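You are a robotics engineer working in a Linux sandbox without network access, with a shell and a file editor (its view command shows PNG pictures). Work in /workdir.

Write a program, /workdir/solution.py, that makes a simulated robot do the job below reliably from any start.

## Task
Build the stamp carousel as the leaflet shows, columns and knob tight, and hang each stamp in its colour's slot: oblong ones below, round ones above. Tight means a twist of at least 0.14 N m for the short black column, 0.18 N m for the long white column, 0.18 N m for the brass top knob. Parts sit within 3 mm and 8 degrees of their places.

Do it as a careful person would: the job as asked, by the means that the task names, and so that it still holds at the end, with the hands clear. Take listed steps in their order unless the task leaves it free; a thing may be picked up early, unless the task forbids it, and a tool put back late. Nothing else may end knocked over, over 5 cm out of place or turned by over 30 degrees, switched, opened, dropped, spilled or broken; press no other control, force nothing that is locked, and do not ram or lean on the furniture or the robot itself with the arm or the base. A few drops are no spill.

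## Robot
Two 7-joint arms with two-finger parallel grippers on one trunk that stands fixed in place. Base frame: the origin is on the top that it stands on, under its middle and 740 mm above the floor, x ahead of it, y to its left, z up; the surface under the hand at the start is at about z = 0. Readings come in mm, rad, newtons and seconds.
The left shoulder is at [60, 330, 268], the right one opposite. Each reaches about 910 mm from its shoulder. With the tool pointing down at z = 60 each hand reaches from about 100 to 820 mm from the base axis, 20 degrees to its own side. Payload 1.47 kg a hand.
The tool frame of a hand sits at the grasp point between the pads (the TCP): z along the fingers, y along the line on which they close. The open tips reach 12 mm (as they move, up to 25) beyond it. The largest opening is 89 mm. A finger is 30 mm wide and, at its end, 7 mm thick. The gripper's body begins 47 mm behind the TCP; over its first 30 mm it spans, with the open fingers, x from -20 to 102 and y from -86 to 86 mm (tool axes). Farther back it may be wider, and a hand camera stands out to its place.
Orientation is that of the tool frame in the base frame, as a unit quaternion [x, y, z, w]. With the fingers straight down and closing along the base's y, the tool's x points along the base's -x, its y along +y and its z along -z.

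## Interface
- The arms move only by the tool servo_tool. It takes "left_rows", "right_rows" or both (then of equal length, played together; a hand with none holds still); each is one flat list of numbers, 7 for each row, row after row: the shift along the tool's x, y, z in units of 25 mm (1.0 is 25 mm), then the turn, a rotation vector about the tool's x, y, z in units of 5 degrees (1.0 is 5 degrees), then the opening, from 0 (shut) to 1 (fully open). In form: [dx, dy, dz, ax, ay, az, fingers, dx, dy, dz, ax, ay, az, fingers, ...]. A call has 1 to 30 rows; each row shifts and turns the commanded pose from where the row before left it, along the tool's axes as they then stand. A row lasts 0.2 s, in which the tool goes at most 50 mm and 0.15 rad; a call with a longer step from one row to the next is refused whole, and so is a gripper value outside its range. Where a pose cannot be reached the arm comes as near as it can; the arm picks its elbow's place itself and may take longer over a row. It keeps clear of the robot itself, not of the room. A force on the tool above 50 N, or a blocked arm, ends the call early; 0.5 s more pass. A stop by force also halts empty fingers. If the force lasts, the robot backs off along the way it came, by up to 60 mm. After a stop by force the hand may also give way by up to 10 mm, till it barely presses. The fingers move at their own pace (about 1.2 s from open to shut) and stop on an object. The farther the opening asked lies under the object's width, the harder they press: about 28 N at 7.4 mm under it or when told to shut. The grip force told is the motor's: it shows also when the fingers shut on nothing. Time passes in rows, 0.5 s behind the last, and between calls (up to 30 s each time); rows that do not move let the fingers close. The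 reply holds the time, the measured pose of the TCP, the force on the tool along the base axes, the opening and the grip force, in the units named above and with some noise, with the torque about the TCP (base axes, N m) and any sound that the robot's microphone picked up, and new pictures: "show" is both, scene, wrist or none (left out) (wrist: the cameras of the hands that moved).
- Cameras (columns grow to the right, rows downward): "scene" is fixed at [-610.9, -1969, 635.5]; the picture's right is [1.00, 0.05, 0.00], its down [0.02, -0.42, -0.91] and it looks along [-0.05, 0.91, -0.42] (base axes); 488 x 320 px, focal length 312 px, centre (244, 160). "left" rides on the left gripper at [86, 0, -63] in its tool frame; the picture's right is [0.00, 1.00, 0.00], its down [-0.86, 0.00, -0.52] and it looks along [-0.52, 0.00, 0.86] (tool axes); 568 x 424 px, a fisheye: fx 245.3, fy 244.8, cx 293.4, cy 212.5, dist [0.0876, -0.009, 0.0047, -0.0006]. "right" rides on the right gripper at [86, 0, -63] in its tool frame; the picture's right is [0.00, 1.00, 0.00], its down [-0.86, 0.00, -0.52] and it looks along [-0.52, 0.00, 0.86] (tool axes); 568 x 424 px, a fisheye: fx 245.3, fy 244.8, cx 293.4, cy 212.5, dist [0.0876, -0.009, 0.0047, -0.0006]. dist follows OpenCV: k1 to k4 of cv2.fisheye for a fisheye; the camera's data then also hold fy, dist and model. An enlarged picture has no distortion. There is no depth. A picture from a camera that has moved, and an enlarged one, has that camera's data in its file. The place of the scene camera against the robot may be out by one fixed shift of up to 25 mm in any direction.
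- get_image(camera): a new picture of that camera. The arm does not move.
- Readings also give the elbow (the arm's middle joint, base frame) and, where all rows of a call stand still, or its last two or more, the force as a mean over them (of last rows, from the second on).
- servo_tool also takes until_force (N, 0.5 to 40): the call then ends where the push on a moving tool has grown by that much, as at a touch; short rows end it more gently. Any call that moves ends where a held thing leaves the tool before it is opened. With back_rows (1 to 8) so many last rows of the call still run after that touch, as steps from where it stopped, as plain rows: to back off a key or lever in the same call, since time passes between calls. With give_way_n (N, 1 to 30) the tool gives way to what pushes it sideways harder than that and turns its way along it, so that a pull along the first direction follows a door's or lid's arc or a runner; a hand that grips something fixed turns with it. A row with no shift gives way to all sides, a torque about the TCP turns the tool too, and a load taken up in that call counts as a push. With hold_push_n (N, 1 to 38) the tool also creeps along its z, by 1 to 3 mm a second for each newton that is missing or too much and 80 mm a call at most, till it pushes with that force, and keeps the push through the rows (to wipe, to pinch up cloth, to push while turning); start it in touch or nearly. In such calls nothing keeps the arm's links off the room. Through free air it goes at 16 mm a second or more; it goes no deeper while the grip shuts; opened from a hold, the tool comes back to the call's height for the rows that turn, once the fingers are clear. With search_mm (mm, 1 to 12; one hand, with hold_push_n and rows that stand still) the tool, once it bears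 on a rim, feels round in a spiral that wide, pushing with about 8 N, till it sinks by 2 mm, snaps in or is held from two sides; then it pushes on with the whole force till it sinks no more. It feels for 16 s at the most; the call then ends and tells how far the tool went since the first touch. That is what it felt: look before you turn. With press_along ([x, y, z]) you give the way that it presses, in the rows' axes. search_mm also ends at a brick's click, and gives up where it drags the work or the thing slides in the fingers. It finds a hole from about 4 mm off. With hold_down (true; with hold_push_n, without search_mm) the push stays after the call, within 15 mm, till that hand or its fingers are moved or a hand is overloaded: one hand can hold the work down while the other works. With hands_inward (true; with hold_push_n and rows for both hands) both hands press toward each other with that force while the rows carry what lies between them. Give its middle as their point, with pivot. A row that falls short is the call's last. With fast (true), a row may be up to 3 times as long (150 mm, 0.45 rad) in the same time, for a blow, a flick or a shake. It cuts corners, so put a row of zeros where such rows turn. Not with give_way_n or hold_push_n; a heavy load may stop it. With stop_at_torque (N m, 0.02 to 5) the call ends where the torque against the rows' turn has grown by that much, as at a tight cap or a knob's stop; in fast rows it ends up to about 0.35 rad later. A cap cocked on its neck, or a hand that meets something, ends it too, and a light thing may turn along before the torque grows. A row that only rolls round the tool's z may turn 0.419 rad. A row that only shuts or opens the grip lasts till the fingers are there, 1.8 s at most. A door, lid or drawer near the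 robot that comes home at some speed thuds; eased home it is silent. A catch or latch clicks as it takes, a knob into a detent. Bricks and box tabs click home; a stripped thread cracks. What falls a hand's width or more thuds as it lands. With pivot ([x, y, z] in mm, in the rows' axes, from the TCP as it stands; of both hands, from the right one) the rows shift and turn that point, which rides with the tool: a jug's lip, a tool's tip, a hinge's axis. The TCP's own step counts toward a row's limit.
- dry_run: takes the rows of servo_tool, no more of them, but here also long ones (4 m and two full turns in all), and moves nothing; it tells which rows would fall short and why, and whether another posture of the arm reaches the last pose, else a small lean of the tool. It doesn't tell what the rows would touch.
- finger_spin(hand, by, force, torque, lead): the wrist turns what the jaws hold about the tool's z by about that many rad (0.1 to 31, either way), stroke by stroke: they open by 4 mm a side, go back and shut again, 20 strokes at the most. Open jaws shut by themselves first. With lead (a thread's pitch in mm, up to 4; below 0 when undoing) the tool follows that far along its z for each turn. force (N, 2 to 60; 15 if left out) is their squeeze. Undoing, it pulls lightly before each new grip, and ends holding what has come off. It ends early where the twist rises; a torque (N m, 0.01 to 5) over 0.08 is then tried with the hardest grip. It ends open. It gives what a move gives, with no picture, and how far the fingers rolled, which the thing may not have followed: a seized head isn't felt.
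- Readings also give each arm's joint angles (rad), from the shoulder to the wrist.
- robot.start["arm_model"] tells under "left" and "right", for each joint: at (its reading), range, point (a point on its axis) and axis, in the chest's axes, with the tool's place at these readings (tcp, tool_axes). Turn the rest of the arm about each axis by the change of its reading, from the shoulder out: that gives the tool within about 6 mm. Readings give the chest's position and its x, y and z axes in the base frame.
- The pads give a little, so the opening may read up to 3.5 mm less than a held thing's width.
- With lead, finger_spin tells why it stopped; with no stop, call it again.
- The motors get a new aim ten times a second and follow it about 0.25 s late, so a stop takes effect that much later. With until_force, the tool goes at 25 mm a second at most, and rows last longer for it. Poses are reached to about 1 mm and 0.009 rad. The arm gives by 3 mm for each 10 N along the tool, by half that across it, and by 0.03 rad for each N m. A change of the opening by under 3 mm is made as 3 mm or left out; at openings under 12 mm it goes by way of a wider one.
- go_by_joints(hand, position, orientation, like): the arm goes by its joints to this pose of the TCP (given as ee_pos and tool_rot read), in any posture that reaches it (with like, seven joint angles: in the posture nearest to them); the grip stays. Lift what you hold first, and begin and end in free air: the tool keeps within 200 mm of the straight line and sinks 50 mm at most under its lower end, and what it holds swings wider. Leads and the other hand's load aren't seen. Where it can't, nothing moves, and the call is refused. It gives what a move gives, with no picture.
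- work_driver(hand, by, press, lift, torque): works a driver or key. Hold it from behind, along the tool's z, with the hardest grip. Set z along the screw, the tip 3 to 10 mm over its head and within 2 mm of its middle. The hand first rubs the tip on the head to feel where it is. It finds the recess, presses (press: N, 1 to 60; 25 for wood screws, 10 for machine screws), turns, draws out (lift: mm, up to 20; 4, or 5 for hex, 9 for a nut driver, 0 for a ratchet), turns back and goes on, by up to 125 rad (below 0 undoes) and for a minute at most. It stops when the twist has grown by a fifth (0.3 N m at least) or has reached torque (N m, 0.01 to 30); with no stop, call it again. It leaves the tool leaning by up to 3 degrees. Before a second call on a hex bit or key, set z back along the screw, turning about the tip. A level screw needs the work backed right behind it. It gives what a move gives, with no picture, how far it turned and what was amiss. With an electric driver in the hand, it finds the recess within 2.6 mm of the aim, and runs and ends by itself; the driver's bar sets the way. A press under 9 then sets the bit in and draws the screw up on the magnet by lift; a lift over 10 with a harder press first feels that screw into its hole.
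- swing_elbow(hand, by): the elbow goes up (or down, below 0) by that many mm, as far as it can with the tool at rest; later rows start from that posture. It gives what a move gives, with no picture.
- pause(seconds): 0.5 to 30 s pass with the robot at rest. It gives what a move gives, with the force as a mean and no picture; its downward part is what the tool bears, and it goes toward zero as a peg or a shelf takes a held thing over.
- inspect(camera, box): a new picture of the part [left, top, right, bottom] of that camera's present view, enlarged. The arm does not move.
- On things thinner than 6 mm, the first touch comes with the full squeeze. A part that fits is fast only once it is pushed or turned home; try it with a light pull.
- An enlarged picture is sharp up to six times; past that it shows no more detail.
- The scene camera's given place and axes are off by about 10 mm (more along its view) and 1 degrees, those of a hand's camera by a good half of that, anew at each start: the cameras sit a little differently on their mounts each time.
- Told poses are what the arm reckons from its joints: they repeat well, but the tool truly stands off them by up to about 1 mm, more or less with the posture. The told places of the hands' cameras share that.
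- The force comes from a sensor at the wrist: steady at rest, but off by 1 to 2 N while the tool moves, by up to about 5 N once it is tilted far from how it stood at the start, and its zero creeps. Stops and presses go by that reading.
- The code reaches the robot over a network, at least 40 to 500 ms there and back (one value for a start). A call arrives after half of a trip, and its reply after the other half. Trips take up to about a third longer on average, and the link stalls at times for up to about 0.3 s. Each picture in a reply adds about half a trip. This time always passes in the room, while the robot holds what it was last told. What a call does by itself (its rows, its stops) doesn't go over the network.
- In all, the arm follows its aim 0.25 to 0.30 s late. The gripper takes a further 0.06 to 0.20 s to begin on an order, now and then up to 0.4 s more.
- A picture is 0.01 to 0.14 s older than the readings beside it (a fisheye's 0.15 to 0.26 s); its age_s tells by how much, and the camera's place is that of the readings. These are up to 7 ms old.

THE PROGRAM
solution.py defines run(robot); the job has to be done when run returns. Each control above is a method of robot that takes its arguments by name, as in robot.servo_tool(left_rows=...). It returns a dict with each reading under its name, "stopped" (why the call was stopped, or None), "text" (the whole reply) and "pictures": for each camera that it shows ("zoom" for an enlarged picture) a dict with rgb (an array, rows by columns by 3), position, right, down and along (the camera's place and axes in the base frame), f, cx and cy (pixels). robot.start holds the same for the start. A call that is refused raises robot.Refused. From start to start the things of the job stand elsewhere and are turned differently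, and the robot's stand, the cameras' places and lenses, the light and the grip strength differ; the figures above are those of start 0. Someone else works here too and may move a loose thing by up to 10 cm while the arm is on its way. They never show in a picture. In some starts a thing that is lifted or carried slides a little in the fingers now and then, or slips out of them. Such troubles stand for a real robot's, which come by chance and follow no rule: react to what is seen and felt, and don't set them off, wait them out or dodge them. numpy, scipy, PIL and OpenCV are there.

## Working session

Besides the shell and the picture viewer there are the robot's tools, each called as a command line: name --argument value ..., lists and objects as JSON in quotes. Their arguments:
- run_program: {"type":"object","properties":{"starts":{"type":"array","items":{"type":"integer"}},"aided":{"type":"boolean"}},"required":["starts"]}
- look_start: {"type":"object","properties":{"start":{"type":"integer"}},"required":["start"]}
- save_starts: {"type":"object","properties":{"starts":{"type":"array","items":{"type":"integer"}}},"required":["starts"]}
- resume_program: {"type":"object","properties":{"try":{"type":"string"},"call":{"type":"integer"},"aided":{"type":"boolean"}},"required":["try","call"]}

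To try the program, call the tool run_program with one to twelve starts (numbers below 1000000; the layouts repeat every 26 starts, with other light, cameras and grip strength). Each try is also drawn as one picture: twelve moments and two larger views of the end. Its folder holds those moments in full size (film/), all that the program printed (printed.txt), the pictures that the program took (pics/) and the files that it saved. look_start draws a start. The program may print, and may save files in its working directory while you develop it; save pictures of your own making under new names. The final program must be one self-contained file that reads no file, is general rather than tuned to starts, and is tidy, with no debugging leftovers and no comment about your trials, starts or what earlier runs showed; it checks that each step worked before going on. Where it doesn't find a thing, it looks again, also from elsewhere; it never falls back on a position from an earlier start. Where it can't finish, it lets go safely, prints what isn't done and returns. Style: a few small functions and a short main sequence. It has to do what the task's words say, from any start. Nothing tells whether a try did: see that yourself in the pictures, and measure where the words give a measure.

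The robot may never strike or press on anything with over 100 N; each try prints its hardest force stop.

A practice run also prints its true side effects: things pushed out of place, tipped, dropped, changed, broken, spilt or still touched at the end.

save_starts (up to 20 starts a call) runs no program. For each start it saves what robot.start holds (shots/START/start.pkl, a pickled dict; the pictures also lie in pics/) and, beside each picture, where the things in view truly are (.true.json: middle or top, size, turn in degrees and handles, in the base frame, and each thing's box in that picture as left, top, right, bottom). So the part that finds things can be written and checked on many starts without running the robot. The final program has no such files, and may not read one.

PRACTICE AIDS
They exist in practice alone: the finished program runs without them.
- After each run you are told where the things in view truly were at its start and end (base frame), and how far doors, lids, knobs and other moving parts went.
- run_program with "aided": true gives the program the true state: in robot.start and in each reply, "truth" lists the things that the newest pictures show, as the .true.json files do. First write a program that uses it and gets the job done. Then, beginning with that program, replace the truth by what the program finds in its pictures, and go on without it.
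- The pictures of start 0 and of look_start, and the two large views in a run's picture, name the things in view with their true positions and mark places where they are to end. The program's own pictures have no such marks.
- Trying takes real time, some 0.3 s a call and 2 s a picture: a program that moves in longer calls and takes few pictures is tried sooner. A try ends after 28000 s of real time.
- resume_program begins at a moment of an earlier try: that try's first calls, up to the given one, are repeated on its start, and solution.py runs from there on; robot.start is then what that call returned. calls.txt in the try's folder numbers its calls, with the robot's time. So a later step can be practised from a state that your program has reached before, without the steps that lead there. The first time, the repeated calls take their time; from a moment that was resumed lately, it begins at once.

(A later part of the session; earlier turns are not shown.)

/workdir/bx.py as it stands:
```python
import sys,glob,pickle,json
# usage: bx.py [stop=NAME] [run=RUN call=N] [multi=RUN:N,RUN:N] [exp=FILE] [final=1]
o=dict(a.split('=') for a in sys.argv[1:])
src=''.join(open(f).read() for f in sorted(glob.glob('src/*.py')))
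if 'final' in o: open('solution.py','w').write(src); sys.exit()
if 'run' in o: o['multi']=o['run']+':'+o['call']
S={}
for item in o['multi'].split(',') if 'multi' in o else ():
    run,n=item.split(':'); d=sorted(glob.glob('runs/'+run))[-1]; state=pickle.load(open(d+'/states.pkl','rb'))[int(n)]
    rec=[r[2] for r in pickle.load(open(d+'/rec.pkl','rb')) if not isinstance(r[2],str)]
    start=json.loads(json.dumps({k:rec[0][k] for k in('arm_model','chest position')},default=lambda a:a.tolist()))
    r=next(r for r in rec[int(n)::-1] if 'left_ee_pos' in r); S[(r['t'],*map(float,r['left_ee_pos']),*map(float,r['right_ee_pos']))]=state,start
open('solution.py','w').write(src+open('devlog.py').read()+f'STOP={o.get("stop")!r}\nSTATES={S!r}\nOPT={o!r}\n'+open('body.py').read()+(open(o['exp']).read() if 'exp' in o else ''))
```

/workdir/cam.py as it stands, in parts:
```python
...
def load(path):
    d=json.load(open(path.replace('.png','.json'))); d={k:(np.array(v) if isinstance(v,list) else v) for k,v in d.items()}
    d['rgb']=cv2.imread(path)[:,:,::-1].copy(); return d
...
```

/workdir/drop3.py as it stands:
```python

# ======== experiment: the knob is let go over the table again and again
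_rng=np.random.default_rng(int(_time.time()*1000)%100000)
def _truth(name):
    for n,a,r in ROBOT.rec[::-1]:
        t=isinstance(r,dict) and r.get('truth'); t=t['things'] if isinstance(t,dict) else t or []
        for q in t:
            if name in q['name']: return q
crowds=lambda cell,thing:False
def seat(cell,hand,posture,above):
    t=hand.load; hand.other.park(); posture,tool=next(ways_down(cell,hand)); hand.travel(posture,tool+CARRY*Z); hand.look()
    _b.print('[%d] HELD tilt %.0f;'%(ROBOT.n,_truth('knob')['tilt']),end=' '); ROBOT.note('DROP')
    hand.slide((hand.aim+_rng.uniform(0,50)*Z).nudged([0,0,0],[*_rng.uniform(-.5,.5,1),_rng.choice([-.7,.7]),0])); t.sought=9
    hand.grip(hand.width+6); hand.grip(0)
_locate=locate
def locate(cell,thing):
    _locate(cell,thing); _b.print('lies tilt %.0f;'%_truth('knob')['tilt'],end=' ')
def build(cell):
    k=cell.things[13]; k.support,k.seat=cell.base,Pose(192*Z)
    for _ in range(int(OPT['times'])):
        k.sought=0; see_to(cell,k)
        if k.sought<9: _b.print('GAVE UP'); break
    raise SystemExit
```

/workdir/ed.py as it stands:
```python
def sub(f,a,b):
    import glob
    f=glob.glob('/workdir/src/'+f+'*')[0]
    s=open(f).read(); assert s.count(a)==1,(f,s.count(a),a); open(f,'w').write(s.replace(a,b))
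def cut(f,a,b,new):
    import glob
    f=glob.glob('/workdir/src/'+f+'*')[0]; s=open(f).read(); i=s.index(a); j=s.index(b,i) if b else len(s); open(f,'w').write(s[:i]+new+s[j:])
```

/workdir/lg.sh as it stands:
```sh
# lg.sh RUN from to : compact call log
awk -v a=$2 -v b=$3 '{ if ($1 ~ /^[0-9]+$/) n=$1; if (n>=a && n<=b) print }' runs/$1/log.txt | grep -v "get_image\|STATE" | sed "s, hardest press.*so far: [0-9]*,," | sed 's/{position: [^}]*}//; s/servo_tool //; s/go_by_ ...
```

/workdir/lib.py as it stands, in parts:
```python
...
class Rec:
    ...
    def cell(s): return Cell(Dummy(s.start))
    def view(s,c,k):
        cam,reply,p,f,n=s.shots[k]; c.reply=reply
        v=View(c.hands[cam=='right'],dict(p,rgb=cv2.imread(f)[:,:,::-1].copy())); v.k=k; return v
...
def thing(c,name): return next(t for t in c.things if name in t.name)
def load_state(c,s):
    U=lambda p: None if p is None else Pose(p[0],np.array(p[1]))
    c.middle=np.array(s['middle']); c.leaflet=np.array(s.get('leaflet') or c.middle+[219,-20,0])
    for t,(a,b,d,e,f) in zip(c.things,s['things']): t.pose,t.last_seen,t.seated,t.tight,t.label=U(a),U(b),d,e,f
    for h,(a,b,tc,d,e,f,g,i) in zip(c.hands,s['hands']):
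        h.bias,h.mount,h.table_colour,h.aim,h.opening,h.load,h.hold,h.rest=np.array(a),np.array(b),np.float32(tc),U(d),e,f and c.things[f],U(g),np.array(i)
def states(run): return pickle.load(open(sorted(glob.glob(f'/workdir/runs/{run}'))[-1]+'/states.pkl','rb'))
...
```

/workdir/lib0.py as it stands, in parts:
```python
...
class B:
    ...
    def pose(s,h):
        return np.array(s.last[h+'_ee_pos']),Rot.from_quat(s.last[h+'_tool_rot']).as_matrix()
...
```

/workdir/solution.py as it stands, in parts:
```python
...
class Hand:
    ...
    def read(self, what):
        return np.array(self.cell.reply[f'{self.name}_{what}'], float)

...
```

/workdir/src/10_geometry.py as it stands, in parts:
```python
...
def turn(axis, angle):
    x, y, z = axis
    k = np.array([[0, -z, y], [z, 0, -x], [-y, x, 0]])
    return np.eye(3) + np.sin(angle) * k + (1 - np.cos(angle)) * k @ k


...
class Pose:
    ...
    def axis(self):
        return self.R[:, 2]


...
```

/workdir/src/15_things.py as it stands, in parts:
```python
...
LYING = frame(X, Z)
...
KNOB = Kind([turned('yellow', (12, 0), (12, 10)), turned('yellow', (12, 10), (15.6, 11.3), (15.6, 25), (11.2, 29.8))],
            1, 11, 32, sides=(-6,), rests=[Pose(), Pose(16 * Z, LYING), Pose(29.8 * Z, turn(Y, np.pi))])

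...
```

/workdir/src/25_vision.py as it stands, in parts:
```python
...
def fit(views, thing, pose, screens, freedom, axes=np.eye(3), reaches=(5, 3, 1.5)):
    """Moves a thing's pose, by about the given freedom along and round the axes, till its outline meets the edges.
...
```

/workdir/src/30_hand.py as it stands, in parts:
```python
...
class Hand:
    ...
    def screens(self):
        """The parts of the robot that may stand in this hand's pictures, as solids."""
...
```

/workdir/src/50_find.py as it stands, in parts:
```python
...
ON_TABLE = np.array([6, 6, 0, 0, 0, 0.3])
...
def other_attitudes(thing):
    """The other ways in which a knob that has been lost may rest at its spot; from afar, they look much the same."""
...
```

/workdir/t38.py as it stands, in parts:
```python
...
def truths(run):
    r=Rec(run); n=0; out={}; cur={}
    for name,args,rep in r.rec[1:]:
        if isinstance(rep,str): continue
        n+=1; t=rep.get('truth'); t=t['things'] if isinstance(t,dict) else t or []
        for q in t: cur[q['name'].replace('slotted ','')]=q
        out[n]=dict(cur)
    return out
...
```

```bash
cd /workdir && cat > t113.py <<'E'
from t97 import *
r=Rec(sys.argv[1]); T=truths(r); last=None
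for k in sorted(T):
    q=T[k].get('brass knob')
    if q and int(sys.argv[2])<=k<=int(sys.argv[3]):
        s=(q['centre'],q['tilt'])
        if s!=last: print(k,s)
        last=s
E
python3 t113.py 079_start36 80 260
```

```text
(no output)
```

```bash
cd /workdir && grep -n "def truths" -A10 t69.py; python3 - <<'E'
import pickle
R=pickle.load(open('runs/079_start36/rec.pkl','rb')); last=None
for n,a,r in R:
    t=isinstance(r,dict) and r.get('truth'); t=t['things'] if isinstance(t,dict) else t or []
    for q in t:
        if 'knob' in q['name']:
            s={k:v for k,v in q.items() if k in('name','centre','tilt','turn','top')}
            if s!=last: print(r.get('t'),s)
            last=s
E
```

```text
4:def truths(r):
5-    n=0; out={}
6-    for name,args,rep in r.rec[1:]:
7-        if isinstance(rep,str): continue
8-        n+=1; t=rep.get('truth'); t=t['things'] if isinstance(t,dict) else t or []
9-        if rep['pictures']: out[n]={q['name'].replace('slotted ',''):q for q in t}
10-    return out
11-if __name__=='__main__':
12-  rows=[]
13-  for d in sorted(glob.glob('runs/04[0-2]*')):
14-    run=d[5:]; T=truths(Rec(run))
None {'name': 'brass top knob', 'centre': [112.0, 175.0, 15.0], 'tilt': 0}
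136.9 {'name': 'brass top knob', 'centre': [113.0, 175.0, 15.0], 'tilt': 0}
138.3 {'name': 'brass top knob', 'centre': [113.0, 176.0, 100.0], 'tilt': 0}
143.5 {'name': 'brass top knob', 'centre': [145.0, -14.0, 100.0], 'tilt': 0}
None {'name': 'brass top knob', 'centre': [144.0, 13.0, 101.0], 'tilt': 0}
241.4 {'name': 'brass top knob', 'centre': [141.0, 25.0, 119.0], 'tilt': 40}
243.1 {'name': 'brass top knob', 'centre': [186.0, -78.0, 15.0], 'tilt': 0}
None {'name': 'brass top knob', 'centre': [451.0, -130.0, 16.0], 'tilt': 90}
None {'name': 'brass top knob', 'centre': [144.0, 38.0, 103.0], 'tilt': 2}
605.2 {'name': 'brass top knob', 'centre': [144.0, 38.0, 142.0], 'tilt': 2}
606.3 {'name': 'brass top knob', 'centre': [144.0, 38.0, 102.0], 'tilt': 2}
609.8 {'name': 'brass top knob', 'centre': [145.0, 49.0, 112.0], 'tilt': 45}
611.1 {'name': 'brass top knob', 'centre': [252.0, -85.0, 16.0], 'tilt': 179}
612.5 {'name': 'brass top knob', 'centre': [253.0, -84.0, 15.0], 'tilt': 180}
None {'name': 'brass top knob', 'centre': [244.0, -63.0, 101.0], 'tilt': 0}
755.0 {'name': 'brass top knob', 'centre': [250.0, -74.0, 124.0], 'tilt': 40}
756.3 {'name': 'brass top knob', 'centre': [169.0, 101.0, 17.0], 'tilt': 171}
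757.7 {'name': 'brass top knob', 'centre': [168.0, 101.0, 15.0], 'tilt': 180}
None {'name': 'brass top knob', 'centre': [329.0, -67.0, 178.0], 'tilt': 60}
854.7 {'name': 'brass top knob', 'centre': [328.0, -67.0, 178.0], 'tilt': 60}
856.2 {'name': 'brass top knob', 'centre': [328.0, -67.0, 177.0], 'tilt': 60}
862.3 {'name': 'brass top knob', 'centre': [144.0, 38.0, 100.0], 'tilt': 0}
863.4 {'name': 'brass top knob', 'centre': [144.0, 38.0, 101.0], 'tilt': 0}
865.8 {'name': 'brass top knob', 'centre': [135.0, 49.0, 130.0], 'tilt': 44}
867.1 {'name': 'brass top knob', 'centre': [117.0, -69.0, 17.0], 'tilt': 75}
868.5 {'name': 'brass top knob', 'centre': [117.0, -67.0, 16.0], 'tilt': 72}
```

```bash
cd /workdir && cat > e.py <<'E'
from ed import *
sub('15',"""            1, 11, 32, sides=(-6,), rests=[Pose(), Pose(16 * Z, LYING), Pose(29.8 * Z, turn(Y, np.pi))])""",
"""            1, 11, 32, sides=(-6,), rests=[Pose(), Pose(16 * Z, LYING), Pose(11.4 * Z, turn(Y, -0.31) @ LYING),
                                           Pose(29.8 * Z, turn(Y, np.pi))])""")
E
PYTHONPATH=. python3 e.py; python3 bx.py; W=170 sh lg.sh 079_start36 495 535 | grep "^# ==\|^# !!\|^# search\|DROP\|check_target" | cut -c1-130 | awk '!/check_target/ || /q0\.[6-9]/'; cat > t114.py <<'E'
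from t97 import *
for run in sys.argv[1:]:
    r=Rec(run); S=states(run); c=r.cell(); seen=set()
    for k,v in S.items():
        if isinstance(k,int) or v[1:3]!=('check_target','brass knob') and v[1:3]!=('<listcomp>','brass knob') or v[6] in seen: continue
        seen.add(v[6]); load_state(c,v[7]); t=thing(c,'knob'); view=r.view(c,v[6]-1); t.pose=Pose(v[3][0],np.array(v[3][1])); t.last_seen=t.pose
        F=[fit([view],t,g,c.screens(t),ON_TABLE) for g in [t.pose,*other_attitudes(t)]]
        tilt=lambda p:round(np.degrees(np.arccos(p.axis[2].clip(-1,1))))
        print(run[-2:],k[0],'d%.0f'%np.linalg.norm(view.eye-t.pose.p),'was',tilt(t.pose),'%.2f'%F[0][1],' '.join('%d:%.2f'%(a,max([q for p,q in F[1:] if tilt(p)==a],default=0)) for a in (0,72,90,180)))
E
python3 t114.py 079_start36
```

```text
# !! Trying again:the brass knob slipped out of the fingers.
# == back_off 
# == locate brass knob
# search brass knob [117.4 -72.8   2.9] ax[0.1 0.2 1. ] yaw 34 lab 0.0 0.64* 0.62 0.61 0.59 0.59 0.58 0.57 0.57 0.57 0.53 0.53 0.5
# == take brass knob right at [117.4 -72.8   2.9] open 44 hold axis [0.02, 0.05, -1.0] d -153
# fit check_target brass knob q0.62 d[-1.6 -2.3  0. ] w[0. 0. 0.] at[115.9 -75.1   2.9]
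# fit check_target brass knob q0.70 d[-1.3 -2.1  0. ] w[0. 0. 0.] at[117.1 -71.3   0. ]
# fit check_target brass knob q0.69 d[0.4 0.5 0. ] w[0.  0.  7.8] at[123.8 -54.7  16. ]
# fit check_target brass knob q0.62 d[-1.1  0.6  0. ] w[ 0.   0.  -7.8] at[120.  -53.9  16. ]
# !! Trying again:the brass knob is not where it was.
# == back_off 
# == take brass knob right at [117.1 -71.3   0. ] open 50 hold axis [0.0, 0.0, -1.0] d 78
# fit check_target brass knob q0.65 d[1.  2.8 0. ] w[0. 0. 0.] at[118.1 -68.6   0. ]
# fit check_target brass knob q0.65 d[1.  2.8 0. ] w[0. 0. 0.] at[118.1 -68.6   0. ]
# fit check_target brass knob q0.66 d[0.3 0.9 0. ] w[0. 0. 0.] at[118.4 -67.7   0. ]
# fit check_target brass knob q0.66 d[0.3 0.9 0. ] w[0. 0. 0.] at[118.4 -67.7   0. ]
# fit check_target brass knob q0.62 d[-0.3  3.1  0. ] w[ 0.   0.  21.4] at[109.8 -78.5  16. ]
# fit check_target brass knob q0.64 d[-0.2  2.   0. ] w[0.  0.  7.3] at[112.8 -80.6  16. ]
# fit check_target brass knob q0.62 d[1.2 1.1 0. ] w[0.  0.  7.7] at[124.4 -53.4  16. ]
# fit check_target brass knob q0.67 d[0.2 1.5 0. ] w[0. 0. 0.] at[118.4 -67.1  29.8]
# == seat brass knob right
# DROP
# !! Trying again:the brass knob slipped out of the fingers.
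# == back_off 
36 62 d190 was 0 0.81 0:0.81 72:0.49 90:0.47 180:0.68
36 66 d132 was 0 0.71 0:0.71 72:0.55 90:0.42 180:0.48
36 82 d189 was 0 0.76 0:0.78 72:0.67 90:0.59 180:0.55
36 86 d127 was 0 0.77 0:0.78 72:0.67 90:0.61 180:0.57
36 106 d189 was 0 0.62 0:0.62 72:0.61 90:0.55 180:0.69
36 111 d158 was 180 0.72 0:0.62 72:0.54 90:0.49 180:0.72
36 115 d121 was 180 0.73 0:0.73 72:0.48 90:0.52 180:0.73
36 153 d188 was 0 0.82 0:0.82 72:0.62 90:0.59 180:0.62
36 157 d126 was 0 0.76 0:0.76 72:0.66 90:0.59 180:0.56
36 216 d190 was 0 0.84 0:0.84 72:0.37 90:0.45 180:0.51
36 220 d136 was 0 0.53 0:0.53 72:0.46 90:0.44 180:0.71
36 226 d158 was 180 0.70 0:0.65 72:0.52 90:0.43 180:0.70
36 230 d120 was 180 0.76 0:0.59 72:0.47 90:0.45 180:0.76
36 268 d191 was 0 0.56 0:0.56 72:0.57 90:0.57 180:0.57
36 272 d134 was 0 0.48 0:0.48 72:0.59 90:0.67 180:0.54
36 277 d178 was 90 0.73 0:0.57 72:0.71 90:0.75 180:0.57
36 281 d123 was 90 0.61 0:0.51 72:0.70 90:0.63 180:0.52
36 302 d190 was 0 0.59 0:0.59 72:0.58 90:0.67 180:0.60
36 325 d177 was 90 0.73 0:0.44 72:0.61 90:0.69 180:0.51
36 329 d115 was 90 0.54 0:0.49 72:0.53 90:0.63 180:0.56
36 335 d175 was 90 0.54 0:0.64 72:0.57 90:0.61 180:0.53
36 340 d188 was 0 0.61 0:0.61 72:0.71 90:0.81 180:0.63
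36 345 d177 was 90 0.73 0:0.38 72:0.64 90:0.73 180:0.59
36 349 d114 was 90 0.61 0:0.53 72:0.54 90:0.55 180:0.58
36 403 d187 was 12 0.62 0:0.61 72:0.47 90:0.51 180:0.69
36 408 d158 was 180 0.69 0:0.67 72:0.52 90:0.52 180:0.69
36 412 d121 was 180 0.71 0:0.66 72:0.49 90:0.47 180:0.71
36 451 d188 was 0 0.61 0:0.58 72:0.64 90:0.57 180:0.67
36 456 d162 was 180 0.69 0:0.54 72:0.62 90:0.57 180:0.69
36 460 d105 was 180 0.71 0:0.61 72:0.63 90:0.70 180:0.73
36 475 d158 was 180 0.72 0:0.66 72:0.50 90:0.52 180:0.74
36 479 d122 was 180 0.70 0:0.69 72:0.49 90:0.52 180:0.70
36 516 d187 was 14 0.62 0:0.70 72:0.84 90:0.69 180:0.57
36 521 d188 was 0 0.65 0:0.65 72:0.60 90:0.55 180:0.46
36 525 d127 was 0 0.66 0:0.66 72:0.73 90:0.64 180:0.67
```

```bash
cd /workdir && awk 'length>120' src/*.py; python3 bx.py final=1 && python3 - <<'E'
import ast,re,collections
s=open('solution.py').read(); t=ast.parse(s)
names=collections.Counter(re.findall(r'[A-Za-z_]\w*',s))
for n in ast.walk(t):
    if isinstance(n,(ast.FunctionDef,ast.ClassDef)) and names[n.name]<2 and not n.name.startswith('__'): print('unused',n.name)
    if isinstance(n,ast.Name) and isinstance(n.ctx,ast.Store) and names[n.id]<2: print('unused',n.id)
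    if isinstance(n,ast.Attribute) and isinstance(n.ctx,ast.Store) and names[n.attr]<2: print('unused',n.attr)
    if isinstance(n,ast.alias) and names[(n.asname or n.name)]<2: print('unused',n.name)
E
cp solution.py final_080.py; rm -rf src_080; cp -r src src_080; df -h . | tail -1
```

```text
/dev/vda        252G  3.1G   79G   4% /
```

run_program --starts '[424,425,426,427,428,429,430,431,432,433,434,435]'

```text
start 424: the program ran to its end; ended at 1592 s after 752 calls; force stops 0; side effects: none; picture: runs/080_start424/film.png
truly, at the start (base frame, mm): large slotted disc middle [254.0, 368.0, 8.0], turned 107.0 degrees; red oblong stamp middle [363.0, -236.0, 33.0], turned 83.0 degrees; orange oblong stamp middle [439.0, 139.0, 33.0], turned -152.0 degrees; yellow oblong stamp middle [435.0, -518.0, 33.0], turned -162.0 degrees; green oblong stamp middle [251.0, -513.0, 33.0], turned 132.0 degrees; teal oblong stamp middle [196.0, -88.0, 33.0], turned -82.0 degrees; blue oblong stamp middle [180.0, -466.0, 33.0], turned -102.0 degrees; purple oblong stamp middle [408.0, -105.0, 33.0], turned 139.0 degrees; black oblong stamp middle [465.0, -307.0, 33.0], turned 5.0 degrees; small slotted disc middle [549.0, 430.0, 8.0], turned 42.0 degrees; red round stamp middle [197.0, -291.0, 33.0], turned 102.0 degrees; white round stamp middle [300.0, -230.0, 33.0], turned 7.0 degrees; green round stamp middle [279.0, -312.0, 33.0], turned 153.0 degrees; yellow round stamp middle [451.0, -182.0, 33.0], turned -120.0 degrees; blue round stamp middle [74.0, -185.0, 33.0], turned -150.0 degrees; black round stamp middle [460.0, 37.0, 33.0], turned 11.0 degrees
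truly, at the end (base frame, mm): large slotted disc middle [315.0, 11.0, 94.0], turned -92.0 degrees; red oblong stamp middle [313.0, -64.0, 79.0], turned -3.0 degrees; orange oblong stamp middle [366.0, -44.0, 79.0], turned 42.0 degrees; yellow oblong stamp middle [390.0, 8.0, 79.0], turned 86.0 degrees; green oblong stamp middle [370.0, 61.0, 79.0], turned 131.0 degrees; teal oblong stamp middle [317.0, 85.0, 79.0], turned 179.0 degrees; blue oblong stamp middle [265.0, 65.0, 79.0], turned -136.0 degrees; purple oblong stamp middle [241.0, 14.0, 79.0], turned -91.0 degrees; black oblong stamp middle [261.0, -40.0, 79.0], turned -48.0 degrees; small slotted disc middle [316.0, 10.0, 184.0], turned -93.0 degrees; red round stamp middle [313.0, -39.0, 169.0], turned 113.0 degrees; white round stamp middle [357.0, -16.0, 169.0], turned -33.0 degrees; green round stamp middle [359.0, 33.0, 169.0], turned -93.0 degrees; yellow round stamp middle [318.0, 60.0, 169.0], turned -38.0 degrees; blue round stamp middle [273.0, 36.0, 169.0], turned -117.0 degrees; black round stamp middle [272.0, -12.0, 169.0], turned -136.0 degrees
The carousel is built and all stamps hang in their slots.

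start 425: the program ran to its end; ended at 1672 s after 809 calls; force stops 0; side effects: none; picture: runs/080_start425/film.png
truly, at the start (base frame, mm): large slotted disc middle [245.0, 420.0, 8.0], turned 171.0 degrees; red oblong stamp middle [428.0, -188.0, 33.0], turned 158.0 degrees; orange oblong stamp middle [261.0, -17.0, 33.0], turned 31.0 degrees; yellow oblong stamp middle [477.0, -19.0, 33.0], turned -142.0 degrees; green oblong stamp middle [347.0, -148.0, 33.0], turned -97.0 degrees; teal oblong stamp middle [421.0, 254.0, 33.0], turned 168.0 degrees; blue oblong stamp middle [448.0, 195.0, 33.0], turned 87.0 degrees; purple oblong stamp middle [257.0, -148.0, 33.0], turned 85.0 degrees; black oblong stamp middle [180.0, -43.0, 33.0], turned 24.0 degrees; small slotted disc middle [514.0, 449.0, 8.0], turned -140.0 degrees; red round stamp middle [271.0, -221.0, 33.0], turned -20.0 degrees; white round stamp middle [487.0, -222.0, 33.0], turned -121.0 degrees; green round stamp middle [319.0, 2.0, 33.0], turned 18.0 degrees; yellow round stamp middle [201.0, -337.0, 33.0], turned 146.0 degrees; blue round stamp middle [326.0, -78.0, 33.0], turned -116.0 degrees; short black column middle [163.0, 183.0, 13.0], turned 92.0 degrees
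truly, at the end (base frame, mm): large slotted disc middle [318.0, 111.0, 94.0], turned -91.0 degrees; red oblong stamp middle [317.0, 37.0, 79.0], turned -1.0 degrees; orange oblong stamp middle [370.0, 58.0, 79.0], turned 43.0 degrees; yellow oblong stamp middle [392.0, 111.0, 79.0], turned 89.0 degrees; green oblong stamp middle [372.0, 163.0, 79.0], turned 133.0 degrees; teal oblong stamp middle [319.0, 186.0, 79.0], turned 180.0 degrees; blue oblong stamp middle [266.0, 165.0, 79.0], turned -136.0 degrees; purple oblong stamp middle [244.0, 112.0, 79.0], turned -90.0 degrees; black oblong stamp middle [265.0, 60.0, 79.0], turned -46.0 degrees; small slotted disc middle [318.0, 112.0, 184.0], turned -92.0 degrees; red round stamp middle [316.0, 62.0, 169.0], turned -138.0 degrees; white round stamp middle [360.0, 86.0, 169.0], turned -151.0 degrees; green round stamp middle [361.0, 136.0, 169.0], turned 34.0 degrees; yellow round stamp middle [319.0, 161.0, 169.0], turned -49.0 degrees; blue round stamp middle [276.0, 138.0, 169.0], turned 6.0 degrees; black round stamp middle [274.0, 89.0, 169.0], turned 104.0 degrees
truly, parts that move: first tall cupboard door turns from 0 (shut) to 90 (open) degrees: 0 at the start, 0 to 0 on the way, 0 at the end
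Trying again: the teal oblong stamp does not seem to sit right.
The carousel is built and all stamps hang in their slots.

start 426: the program ran to its end; ended at 2233 s after 1027 calls; force stops 0; side effects: none; picture: runs/080_start426/film.png
truly, at the start (base frame, mm): large slotted disc middle [228.0, 511.0, 8.0], turned -36.0 degrees; red oblong stamp middle [454.0, -18.0, 33.0], turned 173.0 degrees; orange oblong stamp middle [432.0, 57.0, 33.0], turned -33.0 degrees; yellow oblong stamp middle [248.0, -94.0, 33.0], turned 2.0 degrees; green oblong stamp middle [189.0, 109.0, 33.0], turned -17.0 degrees; teal oblong stamp middle [332.0, 235.0, 33.0], turned -4.0 degrees; blue oblong stamp middle [380.0, -288.0, 33.0], turned 145.0 degrees; purple oblong stamp middle [414.0, -154.0, 33.0], turned -163.0 degrees; black oblong stamp middle [310.0, -90.0, 33.0], turned 118.0 degrees; small slotted disc middle [579.0, 541.0, 8.0], turned -1.0 degrees; red round stamp middle [442.0, -216.0, 33.0], turned 55.0 degrees; white round stamp middle [483.0, -343.0, 33.0], turned 157.0 degrees; green round stamp middle [374.0, -212.0, 33.0], turned -128.0 degrees; yellow round stamp middle [331.0, -365.0, 33.0], turned -133.0 degrees; blue round stamp middle [399.0, -87.0, 33.0], turned 118.0 degrees; black round stamp middle [459.0, -88.0, 33.0], turned -165.0 degrees
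truly, at the end (base frame, mm): large slotted disc middle [317.0, 109.0, 94.0], turned -89.0 degrees; red oblong stamp middle [318.0, 35.0, 79.0], turned 1.0 degrees; orange oblong stamp middle [369.0, 58.0, 79.0], turned 45.0 degrees; yellow oblong stamp middle [390.0, 110.0, 79.0], turned 91.0 degrees; green oblong stamp middle [369.0, 163.0, 79.0], turned 136.0 degrees; teal oblong stamp middle [316.0, 184.0, 79.0], turned -179.0 degrees; blue oblong stamp middle [264.0, 161.0, 79.0], turned -135.0 degrees; purple oblong stamp middle [242.0, 108.0, 79.0], turned -90.0 degrees; black oblong stamp middle [265.0, 56.0, 79.0], turned -44.0 degrees; small slotted disc middle [316.0, 110.0, 184.0], turned -89.0 degrees; red round stamp middle [318.0, 61.0, 169.0], turned -47.0 degrees; white round stamp middle [359.0, 87.0, 169.0], turned 144.0 degrees; green round stamp middle [359.0, 135.0, 169.0], turned -104.0 degrees; yellow round stamp middle [314.0, 159.0, 169.0], turned 113.0 degrees; blue round stamp middle [274.0, 134.0, 169.0], turned -113.0 degrees; black round stamp middle [275.0, 84.0, 169.0], turned -15.0 degrees
truly, parts that move: first tall cupboard door turns from 0 (shut) to 90 (open) degrees: 0 at the start, 0 to 0 on the way, 0 at the end
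Trying again: the long white column is not where it was.
Trying again: the teal oblong stamp slipped out of the fingers.
Trying again: the teal oblong stamp slipped out of the fingers.
Trying again: the small disc does not seem to be where it was.
Trying again: the yellow round stamp slipped out of the fingers.
The carousel is built and all stamps hang in their slots.

start 427: the program ran to its end; ended at 1860 s after 839 calls; force stops 0; side effects: none; picture: runs/080_start427/film.png
truly, at the start (base frame, mm): large slotted disc middle [265.0, 384.0, 8.0], turned -172.0 degrees; red oblong stamp middle [367.0, 25.0, 33.0], turned 117.0 degrees; orange oblong stamp middle [394.0, 192.0, 33.0], turned -97.0 degrees; yellow oblong stamp middle [388.0, 101.0, 33.0], turned -164.0 degrees; green oblong stamp middle [413.0, -116.0, 33.0], turned -71.0 degrees; teal oblong stamp middle [270.0, -111.0, 33.0], turned -140.0 degrees; blue oblong stamp middle [143.0, 140.0, 33.0], turned -102.0 degrees; purple oblong stamp middle [63.0, 236.0, 33.0], turned -176.0 degrees; black oblong stamp middle [98.0, 58.0, 33.0], turned 173.0 degrees; small slotted disc middle [318.0, 635.0, 8.0], turned 51.0 degrees; red round stamp middle [195.0, -153.0, 33.0], turned -90.0 degrees; white round stamp middle [196.0, -356.0, 33.0], turned -30.0 degrees; green round stamp middle [299.0, -31.0, 33.0], turned -56.0 degrees; yellow round stamp middle [201.0, -264.0, 33.0], turned -141.0 degrees; blue round stamp middle [438.0, 42.0, 33.0], turned 67.0 degrees; black round stamp middle [359.0, -263.0, 33.0], turned 80.0 degrees
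truly, at the end (base frame, mm): large slotted disc middle [268.0, 161.0, 94.0], turned -93.0 degrees; red oblong stamp middle [263.0, 88.0, 79.0], turned -2.0 degrees; orange oblong stamp middle [317.0, 106.0, 79.0], turned 41.0 degrees; yellow oblong stamp middle [342.0, 158.0, 79.0], turned 88.0 degrees; green oblong stamp middle [323.0, 211.0, 79.0], turned 133.0 degrees; teal oblong stamp middle [271.0, 236.0, 79.0], turned 177.0 degrees; blue oblong stamp middle [217.0, 215.0, 79.0], turned -139.0 degrees; purple oblong stamp middle [194.0, 166.0, 79.0], turned -93.0 degrees; black oblong stamp middle [213.0, 112.0, 79.0], turned -48.0 degrees; small slotted disc middle [267.0, 161.0, 184.0], turned -92.0 degrees; red round stamp middle [266.0, 112.0, 169.0], turned 36.0 degrees; white round stamp middle [310.0, 136.0, 169.0], turned -82.0 degrees; green round stamp middle [311.0, 185.0, 169.0], turned -63.0 degrees; yellow round stamp middle [269.0, 210.0, 169.0], turned 23.0 degrees; blue round stamp middle [225.0, 187.0, 169.0], turned -79.0 degrees; black round stamp middle [225.0, 137.0, 169.0], turned -116.0 degrees
truly, parts that move: first tall cupboard door turns from 0 (shut) to 90 (open) degrees: 0 at the start, 0 to 0 on the way, 0 at the end
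Trying again: the yellow oblong stamp slipped out of the fingers.
Trying again: the yellow oblong stamp slipped out of the fingers.
The carousel is built and all stamps hang in their slots.

start 428: the program ran to its end; ended at 1594 s after 785 calls; force stops 0; side effects: none; picture: runs/080_start428/film.png
truly, at the start (base frame, mm): large slotted disc middle [255.0, 349.0, 8.0], turned 62.0 degrees; red oblong stamp middle [382.0, -353.0, 33.0], turned -14.0 degrees; orange oblong stamp middle [402.0, -215.0, 33.0], turned 27.0 degrees; green oblong stamp middle [271.0, -332.0, 33.0], turned 178.0 degrees; teal oblong stamp middle [261.0, -272.0, 33.0], turned -106.0 degrees; blue oblong stamp middle [184.0, -8.0, 33.0], turned -87.0 degrees; purple oblong stamp middle [148.0, -160.0, 33.0], turned -58.0 degrees; black oblong stamp middle [351.0, -288.0, 33.0], turned -70.0 degrees; small slotted disc middle [515.0, 457.0, 8.0], turned -155.0 degrees; red round stamp middle [337.0, -465.0, 33.0], turned -97.0 degrees; white round stamp middle [240.0, -438.0, 33.0], turned -1.0 degrees; green round stamp middle [441.0, -365.0, 33.0], turned -84.0 degrees; yellow round stamp middle [397.0, -474.0, 33.0], turned 100.0 degrees; blue round stamp middle [459.0, -85.0, 33.0], turned 72.0 degrees; black round stamp middle [496.0, -216.0, 33.0], turned 83.0 degrees; short black column middle [318.0, -174.0, 13.0], turned 20.0 degrees
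truly, at the end (base frame, mm): large slotted disc middle [318.0, 13.0, 94.0], turned -90.0 degrees; red oblong stamp middle [318.0, -61.0, 79.0], turned 0.0 degrees; orange oblong stamp middle [371.0, -40.0, 79.0], turned 45.0 degrees; yellow oblong stamp middle [392.0, 13.0, 79.0], turned 90.0 degrees; green oblong stamp middle [371.0, 65.0, 79.0], turned 134.0 degrees; teal oblong stamp middle [319.0, 87.0, 79.0], turned 179.0 degrees; blue oblong stamp middle [266.0, 65.0, 79.0], turned -135.0 degrees; purple oblong stamp middle [244.0, 14.0, 79.0], turned -91.0 degrees; black oblong stamp middle [265.0, -39.0, 79.0], turned -46.0 degrees; small slotted disc middle [318.0, 12.0, 184.0], turned -85.0 degrees; red round stamp middle [323.0, -37.0, 169.0], turned -155.0 degrees; white round stamp middle [362.0, -9.0, 169.0], turned 126.0 degrees; green round stamp middle [358.0, 40.0, 169.0], turned -30.0 degrees; yellow round stamp middle [313.0, 61.0, 169.0], turned -129.0 degrees; blue round stamp middle [273.0, 32.0, 169.0], turned -147.0 degrees; black round stamp middle [278.0, -17.0, 169.0], turned -59.0 degrees
truly, parts that move: first tall cupboard door turns from 0 (shut) to 90 (open) degrees: 0 at the start, 0 to 0 on the way, 0 at the end
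Trying again: the purple oblong stamp does not seem to sit right.
The carousel is built and all stamps hang in their slots.

start 429: the program ran to its end; ended at 1793 s after 835 calls; force stops 0; side effects: none; picture: runs/080_start429/film.png
truly, at the start (base frame, mm): large slotted disc middle [230.0, 209.0, 8.0], turned 176.0 degrees; red oblong stamp middle [167.0, -450.0, 33.0], turned 122.0 degrees; orange oblong stamp middle [453.0, 2.0, 33.0], turned 131.0 degrees; yellow oblong stamp middle [421.0, -240.0, 33.0], turned 116.0 degrees; green oblong stamp middle [232.0, -610.0, 33.0], turned -147.0 degrees; teal oblong stamp middle [272.0, -398.0, 33.0], turned -103.0 degrees; blue oblong stamp middle [454.0, -386.0, 33.0], turned 35.0 degrees; purple oblong stamp middle [224.0, -205.0, 33.0], turned -109.0 degrees; black oblong stamp middle [556.0, -439.0, 33.0], turned 81.0 degrees; small slotted disc middle [585.0, 270.0, 8.0], turned -15.0 degrees; red round stamp middle [488.0, -187.0, 33.0], turned 170.0 degrees; white round stamp middle [328.0, -366.0, 33.0], turned -43.0 degrees; green round stamp middle [100.0, -487.0, 33.0], turned -136.0 degrees; yellow round stamp middle [454.0, -298.0, 33.0], turned -90.0 degrees; blue round stamp middle [245.0, -480.0, 33.0], turned -159.0 degrees; black round stamp middle [248.0, -279.0, 33.0], turned 112.0 degrees
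truly, at the end (base frame, mm): large slotted disc middle [316.0, -91.0, 94.0], turned -89.0 degrees; red oblong stamp middle [317.0, -165.0, 79.0], turned 1.0 degrees; orange oblong stamp middle [369.0, -142.0, 79.0], turned 46.0 degrees; yellow oblong stamp middle [390.0, -89.0, 79.0], turned 91.0 degrees; green oblong stamp middle [367.0, -38.0, 79.0], turned 136.0 degrees; teal oblong stamp middle [314.0, -17.0, 79.0], turned 177.0 degrees; blue oblong stamp middle [262.0, -40.0, 79.0], turned -133.0 degrees; purple oblong stamp middle [242.0, -92.0, 79.0], turned -88.0 degrees; black oblong stamp middle [264.0, -144.0, 79.0], turned -46.0 degrees; small slotted disc middle [316.0, -91.0, 184.0], turned -94.0 degrees; red round stamp middle [312.0, -139.0, 169.0], turned 27.0 degrees; white round stamp middle [356.0, -119.0, 169.0], turned -54.0 degrees; green round stamp middle [360.0, -69.0, 169.0], turned 159.0 degrees; yellow round stamp middle [319.0, -42.0, 169.0], turned 3.0 degrees; blue round stamp middle [275.0, -63.0, 169.0], turned 42.0 degrees; black round stamp middle [272.0, -112.0, 169.0], turned 31.0 degrees
Trying again: the short black column is not where it was.
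Trying again: the orange oblong stamp slipped out of the fingers.
The carousel is built and all stamps hang in their slots.

start 430: the program ran to its end; ended at 1904 s after 787 calls; force stops 0; side effects: none; picture: runs/080_start430/film.png
truly, at the start (base frame, mm): large slotted disc middle [224.0, 395.0, 8.0], turned 90.0 degrees; red oblong stamp middle [90.0, -438.0, 33.0], turned -9.0 degrees; orange oblong stamp middle [386.0, -164.0, 33.0], turned -76.0 degrees; yellow oblong stamp middle [329.0, -126.0, 33.0], turned 0.0 degrees; green oblong stamp middle [320.0, 127.0, 33.0], turned 110.0 degrees; teal oblong stamp middle [95.0, -21.0, 33.0], turned -34.0 degrees; blue oblong stamp middle [224.0, -365.0, 33.0], turned -115.0 degrees; purple oblong stamp middle [469.0, -168.0, 33.0], turned -151.0 degrees; black oblong stamp middle [531.0, -321.0, 33.0], turned 76.0 degrees; small slotted disc middle [577.0, 378.0, 8.0], turned 146.0 degrees; red round stamp middle [439.0, -386.0, 33.0], turned -90.0 degrees; white round stamp middle [205.0, -293.0, 33.0], turned 47.0 degrees; green round stamp middle [310.0, -356.0, 33.0], turned 99.0 degrees; yellow round stamp middle [116.0, -104.0, 33.0], turned -124.0 degrees; blue round stamp middle [367.0, -379.0, 33.0], turned -11.0 degrees; black round stamp middle [291.0, -241.0, 33.0], turned -164.0 degrees
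truly, at the end (base frame, mm): large slotted disc middle [315.0, 8.0, 94.0], turned -90.0 degrees; red oblong stamp middle [314.0, -66.0, 79.0], turned -1.0 degrees; orange oblong stamp middle [366.0, -46.0, 79.0], turned 44.0 degrees; yellow oblong stamp middle [389.0, 8.0, 79.0], turned 90.0 degrees; green oblong stamp middle [368.0, 60.0, 79.0], turned 138.0 degrees; teal oblong stamp middle [316.0, 81.0, 79.0], turned 179.0 degrees; blue oblong stamp middle [264.0, 61.0, 79.0], turned -136.0 degrees; purple oblong stamp middle [241.0, 9.0, 79.0], turned -90.0 degrees; black oblong stamp middle [262.0, -44.0, 79.0], turned -46.0 degrees; small slotted disc middle [314.0, 8.0, 184.0], turned -90.0 degrees; red round stamp middle [314.0, -41.0, 169.0], turned -172.0 degrees; white round stamp middle [357.0, -17.0, 169.0], turned -28.0 degrees; green round stamp middle [357.0, 33.0, 169.0], turned 145.0 degrees; yellow round stamp middle [315.0, 58.0, 169.0], turned 33.0 degrees; blue round stamp middle [272.0, 33.0, 169.0], turned 143.0 degrees; black round stamp middle [271.0, -16.0, 169.0], turned -7.0 degrees
Trying again: the short black column does not seem to sit right.
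The carousel is built and all stamps hang in their slots.

start 431: the program ran to its end; ended at 1865 s after 742 calls; force stops 0; side effects: none; picture: runs/080_start431/film.png
truly, at the start (base frame, mm): large slotted disc middle [245.0, 390.0, 8.0], turned -176.0 degrees; red oblong stamp middle [342.0, -259.0, 33.0], turned -71.0 degrees; orange oblong stamp middle [498.0, -76.0, 33.0], turned 135.0 degrees; yellow oblong stamp middle [307.0, -329.0, 33.0], turned -42.0 degrees; green oblong stamp middle [199.0, -120.0, 33.0], turned 82.0 degrees; teal oblong stamp middle [321.0, 206.0, 33.0], turned 113.0 degrees; blue oblong stamp middle [416.0, -141.0, 33.0], turned -128.0 degrees; purple oblong stamp middle [81.0, -178.0, 33.0], turned 38.0 degrees; black oblong stamp middle [494.0, -205.0, 33.0], turned -16.0 degrees; small slotted disc middle [465.0, 372.0, 8.0], turned -136.0 degrees; red round stamp middle [452.0, -457.0, 33.0], turned -135.0 degrees; white round stamp middle [194.0, -304.0, 33.0], turned -92.0 degrees; green round stamp middle [424.0, -219.0, 33.0], turned 92.0 degrees; yellow round stamp middle [335.0, -117.0, 33.0], turned 135.0 degrees; blue round stamp middle [360.0, 148.0, 33.0], turned 43.0 degrees; black round stamp middle [163.0, -411.0, 33.0], turned -155.0 degrees
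truly, at the end (base frame, mm): large slotted disc middle [316.0, 13.0, 94.0], turned -90.0 degrees; red oblong stamp middle [316.0, -61.0, 79.0], turned 0.0 degrees; orange oblong stamp middle [369.0, -40.0, 79.0], turned 47.0 degrees; yellow oblong stamp middle [390.0, 13.0, 79.0], turned 90.0 degrees; green oblong stamp middle [369.0, 66.0, 79.0], turned 135.0 degrees; teal oblong stamp middle [317.0, 88.0, 79.0], turned 180.0 degrees; blue oblong stamp middle [264.0, 67.0, 79.0], turned -136.0 degrees; purple oblong stamp middle [242.0, 14.0, 79.0], turned -90.0 degrees; black oblong stamp middle [263.0, -39.0, 79.0], turned -45.0 degrees; small slotted disc middle [317.0, 13.0, 184.0], turned -92.0 degrees; red round stamp middle [316.0, -36.0, 169.0], turned 152.0 degrees; white round stamp middle [359.0, -12.0, 169.0], turned -155.0 degrees; green round stamp middle [361.0, 36.0, 169.0], turned 120.0 degrees; yellow round stamp middle [318.0, 63.0, 169.0], turned -158.0 degrees; blue round stamp middle [275.0, 39.0, 169.0], turned 174.0 degrees; black round stamp middle [273.0, -11.0, 169.0], turned 78.0 degrees
Trying again: the brass knob is not where it was.
The carousel is built and all stamps hang in their slots.

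start 432: the program ran to its end; ended at 1584 s after 729 calls; force stops 0; side effects: none; picture: runs/080_start432/film.png
truly, at the start (base frame, mm): large slotted disc middle [242.0, 369.0, 8.0], turned -97.0 degrees; red oblong stamp middle [246.0, -208.0, 33.0], turned -89.0 degrees; orange oblong stamp middle [117.0, -213.0, 33.0], turned -162.0 degrees; yellow oblong stamp middle [469.0, -29.0, 33.0], turned -112.0 degrees; green oblong stamp middle [196.0, -235.0, 33.0], turned 112.0 degrees; teal oblong stamp middle [294.0, -170.0, 33.0], turned 175.0 degrees; blue oblong stamp middle [341.0, 168.0, 33.0], turned 73.0 degrees; purple oblong stamp middle [527.0, -399.0, 33.0], turned -24.0 degrees; black oblong stamp middle [400.0, -242.0, 33.0], turned -44.0 degrees; small slotted disc middle [504.0, 415.0, 8.0], turned 38.0 degrees; red round stamp middle [300.0, -255.0, 33.0], turned -125.0 degrees; white round stamp middle [244.0, -377.0, 33.0], turned 147.0 degrees; green round stamp middle [326.0, -441.0, 33.0], turned 66.0 degrees; yellow round stamp middle [408.0, -343.0, 33.0], turned 31.0 degrees; blue round stamp middle [454.0, -161.0, 33.0], turned -163.0 degrees; black round stamp middle [278.0, -101.0, 33.0], turned -52.0 degrees
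truly, at the end (base frame, mm): large slotted disc middle [318.0, 11.0, 94.0], turned -90.0 degrees; red oblong stamp middle [316.0, -63.0, 79.0], turned -1.0 degrees; orange oblong stamp middle [370.0, -43.0, 79.0], turned 45.0 degrees; yellow oblong stamp middle [392.0, 11.0, 79.0], turned 90.0 degrees; green oblong stamp middle [370.0, 64.0, 79.0], turned 137.0 degrees; teal oblong stamp middle [318.0, 85.0, 79.0], turned -178.0 degrees; blue oblong stamp middle [265.0, 63.0, 79.0], turned -136.0 degrees; purple oblong stamp middle [243.0, 11.0, 79.0], turned -90.0 degrees; black oblong stamp middle [265.0, -41.0, 79.0], turned -45.0 degrees; small slotted disc middle [318.0, 11.0, 184.0], turned -90.0 degrees; red round stamp middle [317.0, -38.0, 169.0], turned 128.0 degrees; white round stamp middle [361.0, -13.0, 169.0], turned -95.0 degrees; green round stamp middle [360.0, 36.0, 169.0], turned 133.0 degrees; yellow round stamp middle [318.0, 60.0, 169.0], turned 137.0 degrees; blue round stamp middle [275.0, 35.0, 169.0], turned -24.0 degrees; black round stamp middle [275.0, -13.0, 169.0], turned 171.0 degrees
truly, parts that move: first tall cupboard door turns from 0 (shut) to 90 (open) degrees: 0 at the start, 0 to 0 on the way, 0 at the end
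The carousel is built and all stamps hang in their slots.

start 433: the program ran to its end; ended at 1543 s after 723 calls; force stops 0; side effects: none; picture: runs/080_start433/film.png
truly, at the start (base frame, mm): large slotted disc middle [298.0, 436.0, 8.0], turned -111.0 degrees; red oblong stamp middle [262.0, -185.0, 33.0], turned -17.0 degrees; orange oblong stamp middle [454.0, -70.0, 33.0], turned 0.0 degrees; yellow oblong stamp middle [180.0, 175.0, 33.0], turned -164.0 degrees; green oblong stamp middle [141.0, -26.0, 33.0], turned 58.0 degrees; teal oblong stamp middle [296.0, 241.0, 33.0], turned 37.0 degrees; blue oblong stamp middle [410.0, -13.0, 33.0], turned -11.0 degrees; purple oblong stamp middle [350.0, -132.0, 33.0], turned 168.0 degrees; black oblong stamp middle [225.0, -388.0, 33.0], turned -72.0 degrees; small slotted disc middle [613.0, 552.0, 8.0], turned -80.0 degrees; red round stamp middle [432.0, -377.0, 33.0], turned -30.0 degrees; white round stamp middle [439.0, 156.0, 33.0], turned 8.0 degrees; green round stamp middle [200.0, -70.0, 33.0], turned -55.0 degrees; yellow round stamp middle [387.0, -80.0, 33.0], turned 158.0 degrees; blue round stamp middle [383.0, -276.0, 33.0], turned -103.0 degrees; black round stamp middle [175.0, -245.0, 33.0], turned 136.0 degrees
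truly, at the end (base frame, mm): large slotted disc middle [317.0, 112.0, 94.0], turned -91.0 degrees; red oblong stamp middle [316.0, 38.0, 79.0], turned -1.0 degrees; orange oblong stamp middle [369.0, 59.0, 79.0], turned 44.0 degrees; yellow oblong stamp middle [392.0, 111.0, 79.0], turned 92.0 degrees; green oblong stamp middle [371.0, 165.0, 79.0], turned 134.0 degrees; teal oblong stamp middle [319.0, 187.0, 79.0], turned 179.0 degrees; blue oblong stamp middle [266.0, 166.0, 79.0], turned -138.0 degrees; purple oblong stamp middle [243.0, 114.0, 79.0], turned -92.0 degrees; black oblong stamp middle [264.0, 60.0, 79.0], turned -47.0 degrees; small slotted disc middle [318.0, 112.0, 184.0], turned -91.0 degrees; red round stamp middle [317.0, 63.0, 169.0], turned -115.0 degrees; white round stamp middle [360.0, 87.0, 169.0], turned -68.0 degrees; green round stamp middle [361.0, 137.0, 169.0], turned -73.0 degrees; yellow round stamp middle [319.0, 162.0, 169.0], turned -137.0 degrees; blue round stamp middle [275.0, 137.0, 169.0], turned 4.0 degrees; black round stamp middle [275.0, 89.0, 169.0], turned -81.0 degrees
truly, parts that move: first tall cupboard door turns from 0 (shut) to 90 (open) degrees: 0 at the start, 0 to 0 on the way, 0 at the end
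The carousel is built and all stamps hang in their slots.

start 434: the program ran to its end; ended at 1667 s after 749 calls; force stops 0; side effects: none; picture: runs/080_start434/film.png
truly, at the start (base frame, mm): large slotted disc middle [286.0, 471.0, 8.0], turned -97.0 degrees; red oblong stamp middle [242.0, 9.0, 33.0], turned -3.0 degrees; orange oblong stamp middle [295.0, 289.0, 33.0], turned 3.0 degrees; yellow oblong stamp middle [368.0, -212.0, 33.0], turned 36.0 degrees; green oblong stamp middle [360.0, -73.0, 33.0], turned -139.0 degrees; teal oblong stamp middle [280.0, -197.0, 33.0], turned 77.0 degrees; blue oblong stamp middle [461.0, 244.0, 33.0], turned -49.0 degrees; purple oblong stamp middle [434.0, 107.0, 33.0], turned 25.0 degrees; black oblong stamp middle [423.0, 46.0, 33.0], turned 6.0 degrees; small slotted disc middle [565.0, 512.0, 8.0], turned 95.0 degrees; red round stamp middle [197.0, -261.0, 33.0], turned 62.0 degrees; white round stamp middle [334.0, 22.0, 33.0], turned -28.0 degrees; green round stamp middle [156.0, -37.0, 33.0], turned -176.0 degrees; yellow round stamp middle [253.0, -299.0, 33.0], turned -116.0 degrees; blue round stamp middle [536.0, -221.0, 33.0], turned -45.0 degrees; black round stamp middle [481.0, 45.0, 33.0], turned 17.0 degrees
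truly, at the end (base frame, mm): large slotted disc middle [319.0, 162.0, 94.0], turned -91.0 degrees; red oblong stamp middle [317.0, 87.0, 79.0], turned -1.0 degrees; orange oblong stamp middle [370.0, 108.0, 79.0], turned 44.0 degrees; yellow oblong stamp middle [393.0, 161.0, 79.0], turned 89.0 degrees; green oblong stamp middle [372.0, 214.0, 79.0], turned 134.0 degrees; teal oblong stamp middle [320.0, 236.0, 79.0], turned 179.0 degrees; blue oblong stamp middle [268.0, 216.0, 79.0], turned -135.0 degrees; purple oblong stamp middle [244.0, 163.0, 79.0], turned -91.0 degrees; black oblong stamp middle [264.0, 110.0, 79.0], turned -46.0 degrees; small slotted disc middle [317.0, 162.0, 184.0], turned -89.0 degrees; red round stamp middle [317.0, 112.0, 169.0], turned 49.0 degrees; white round stamp middle [361.0, 137.0, 169.0], turned 8.0 degrees; green round stamp middle [360.0, 187.0, 169.0], turned 160.0 degrees; yellow round stamp middle [317.0, 211.0, 169.0], turned 99.0 degrees; blue round stamp middle [275.0, 186.0, 169.0], turned -60.0 degrees; black round stamp middle [275.0, 137.0, 169.0], turned -115.0 degrees
The carousel is built and all stamps hang in their slots.

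start 435: the program ran to its end; ended at 1930 s after 882 calls; force stops 0; side effects: none; picture: runs/080_start435/film.png
truly, at the start (base frame, mm): large slotted disc middle [320.0, 341.0, 8.0], turned -88.0 degrees; red oblong stamp middle [400.0, -101.0, 33.0], turned -117.0 degrees; orange oblong stamp middle [449.0, -214.0, 33.0], turned -160.0 degrees; yellow oblong stamp middle [259.0, -413.0, 33.0], turned -95.0 degrees; green oblong stamp middle [170.0, 2.0, 33.0], turned 25.0 degrees; teal oblong stamp middle [229.0, -203.0, 33.0], turned -117.0 degrees; blue oblong stamp middle [438.0, 148.0, 33.0], turned 174.0 degrees; purple oblong stamp middle [302.0, -136.0, 33.0], turned -70.0 degrees; black oblong stamp middle [348.0, -62.0, 33.0], turned 87.0 degrees; small slotted disc middle [590.0, 415.0, 8.0], turned -8.0 degrees; red round stamp middle [520.0, -265.0, 33.0], turned 124.0 degrees; white round stamp middle [405.0, -446.0, 33.0], turned 8.0 degrees; green round stamp middle [195.0, -263.0, 33.0], turned 150.0 degrees; yellow round stamp middle [210.0, -84.0, 33.0], turned -140.0 degrees; blue round stamp middle [268.0, -260.0, 33.0], turned 68.0 degrees; black round stamp middle [156.0, -146.0, 33.0], turned 90.0 degrees
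truly, at the end (base frame, mm): large slotted disc middle [318.0, 62.0, 94.0], turned -90.0 degrees; red oblong stamp middle [317.0, -12.0, 79.0], turned -1.0 degrees; orange oblong stamp middle [370.0, 10.0, 79.0], turned 45.0 degrees; yellow oblong stamp middle [391.0, 63.0, 79.0], turned 88.0 degrees; green oblong stamp middle [370.0, 114.0, 79.0], turned 135.0 degrees; teal oblong stamp middle [317.0, 136.0, 79.0], turned -180.0 degrees; blue oblong stamp middle [265.0, 114.0, 79.0], turned -135.0 degrees; purple oblong stamp middle [244.0, 63.0, 79.0], turned -90.0 degrees; black oblong stamp middle [265.0, 10.0, 79.0], turned -45.0 degrees; small slotted disc middle [318.0, 63.0, 184.0], turned -90.0 degrees; red round stamp middle [318.0, 14.0, 169.0], turned 11.0 degrees; white round stamp middle [361.0, 38.0, 169.0], turned 177.0 degrees; green round stamp middle [361.0, 88.0, 169.0], turned 124.0 degrees; yellow round stamp middle [318.0, 112.0, 169.0], turned -106.0 degrees; blue round stamp middle [275.0, 86.0, 169.0], turned -59.0 degrees; black round stamp middle [276.0, 38.0, 169.0], turned 19.0 degrees
truly, parts that move: first tall cupboard door turns from 0 (shut) to 90 (open) degrees: 0 at the start, 0 to 0 on the way, 0 at the end
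Trying again: the short black column is not where it was.
Trying again: the red round stamp slipped out of the fingers.
Trying again: the red round stamp slipped out of the fingers.
Trying again: the white round stamp slipped out of the fingers.
The carousel is built and all stamps hang in their slots.
```

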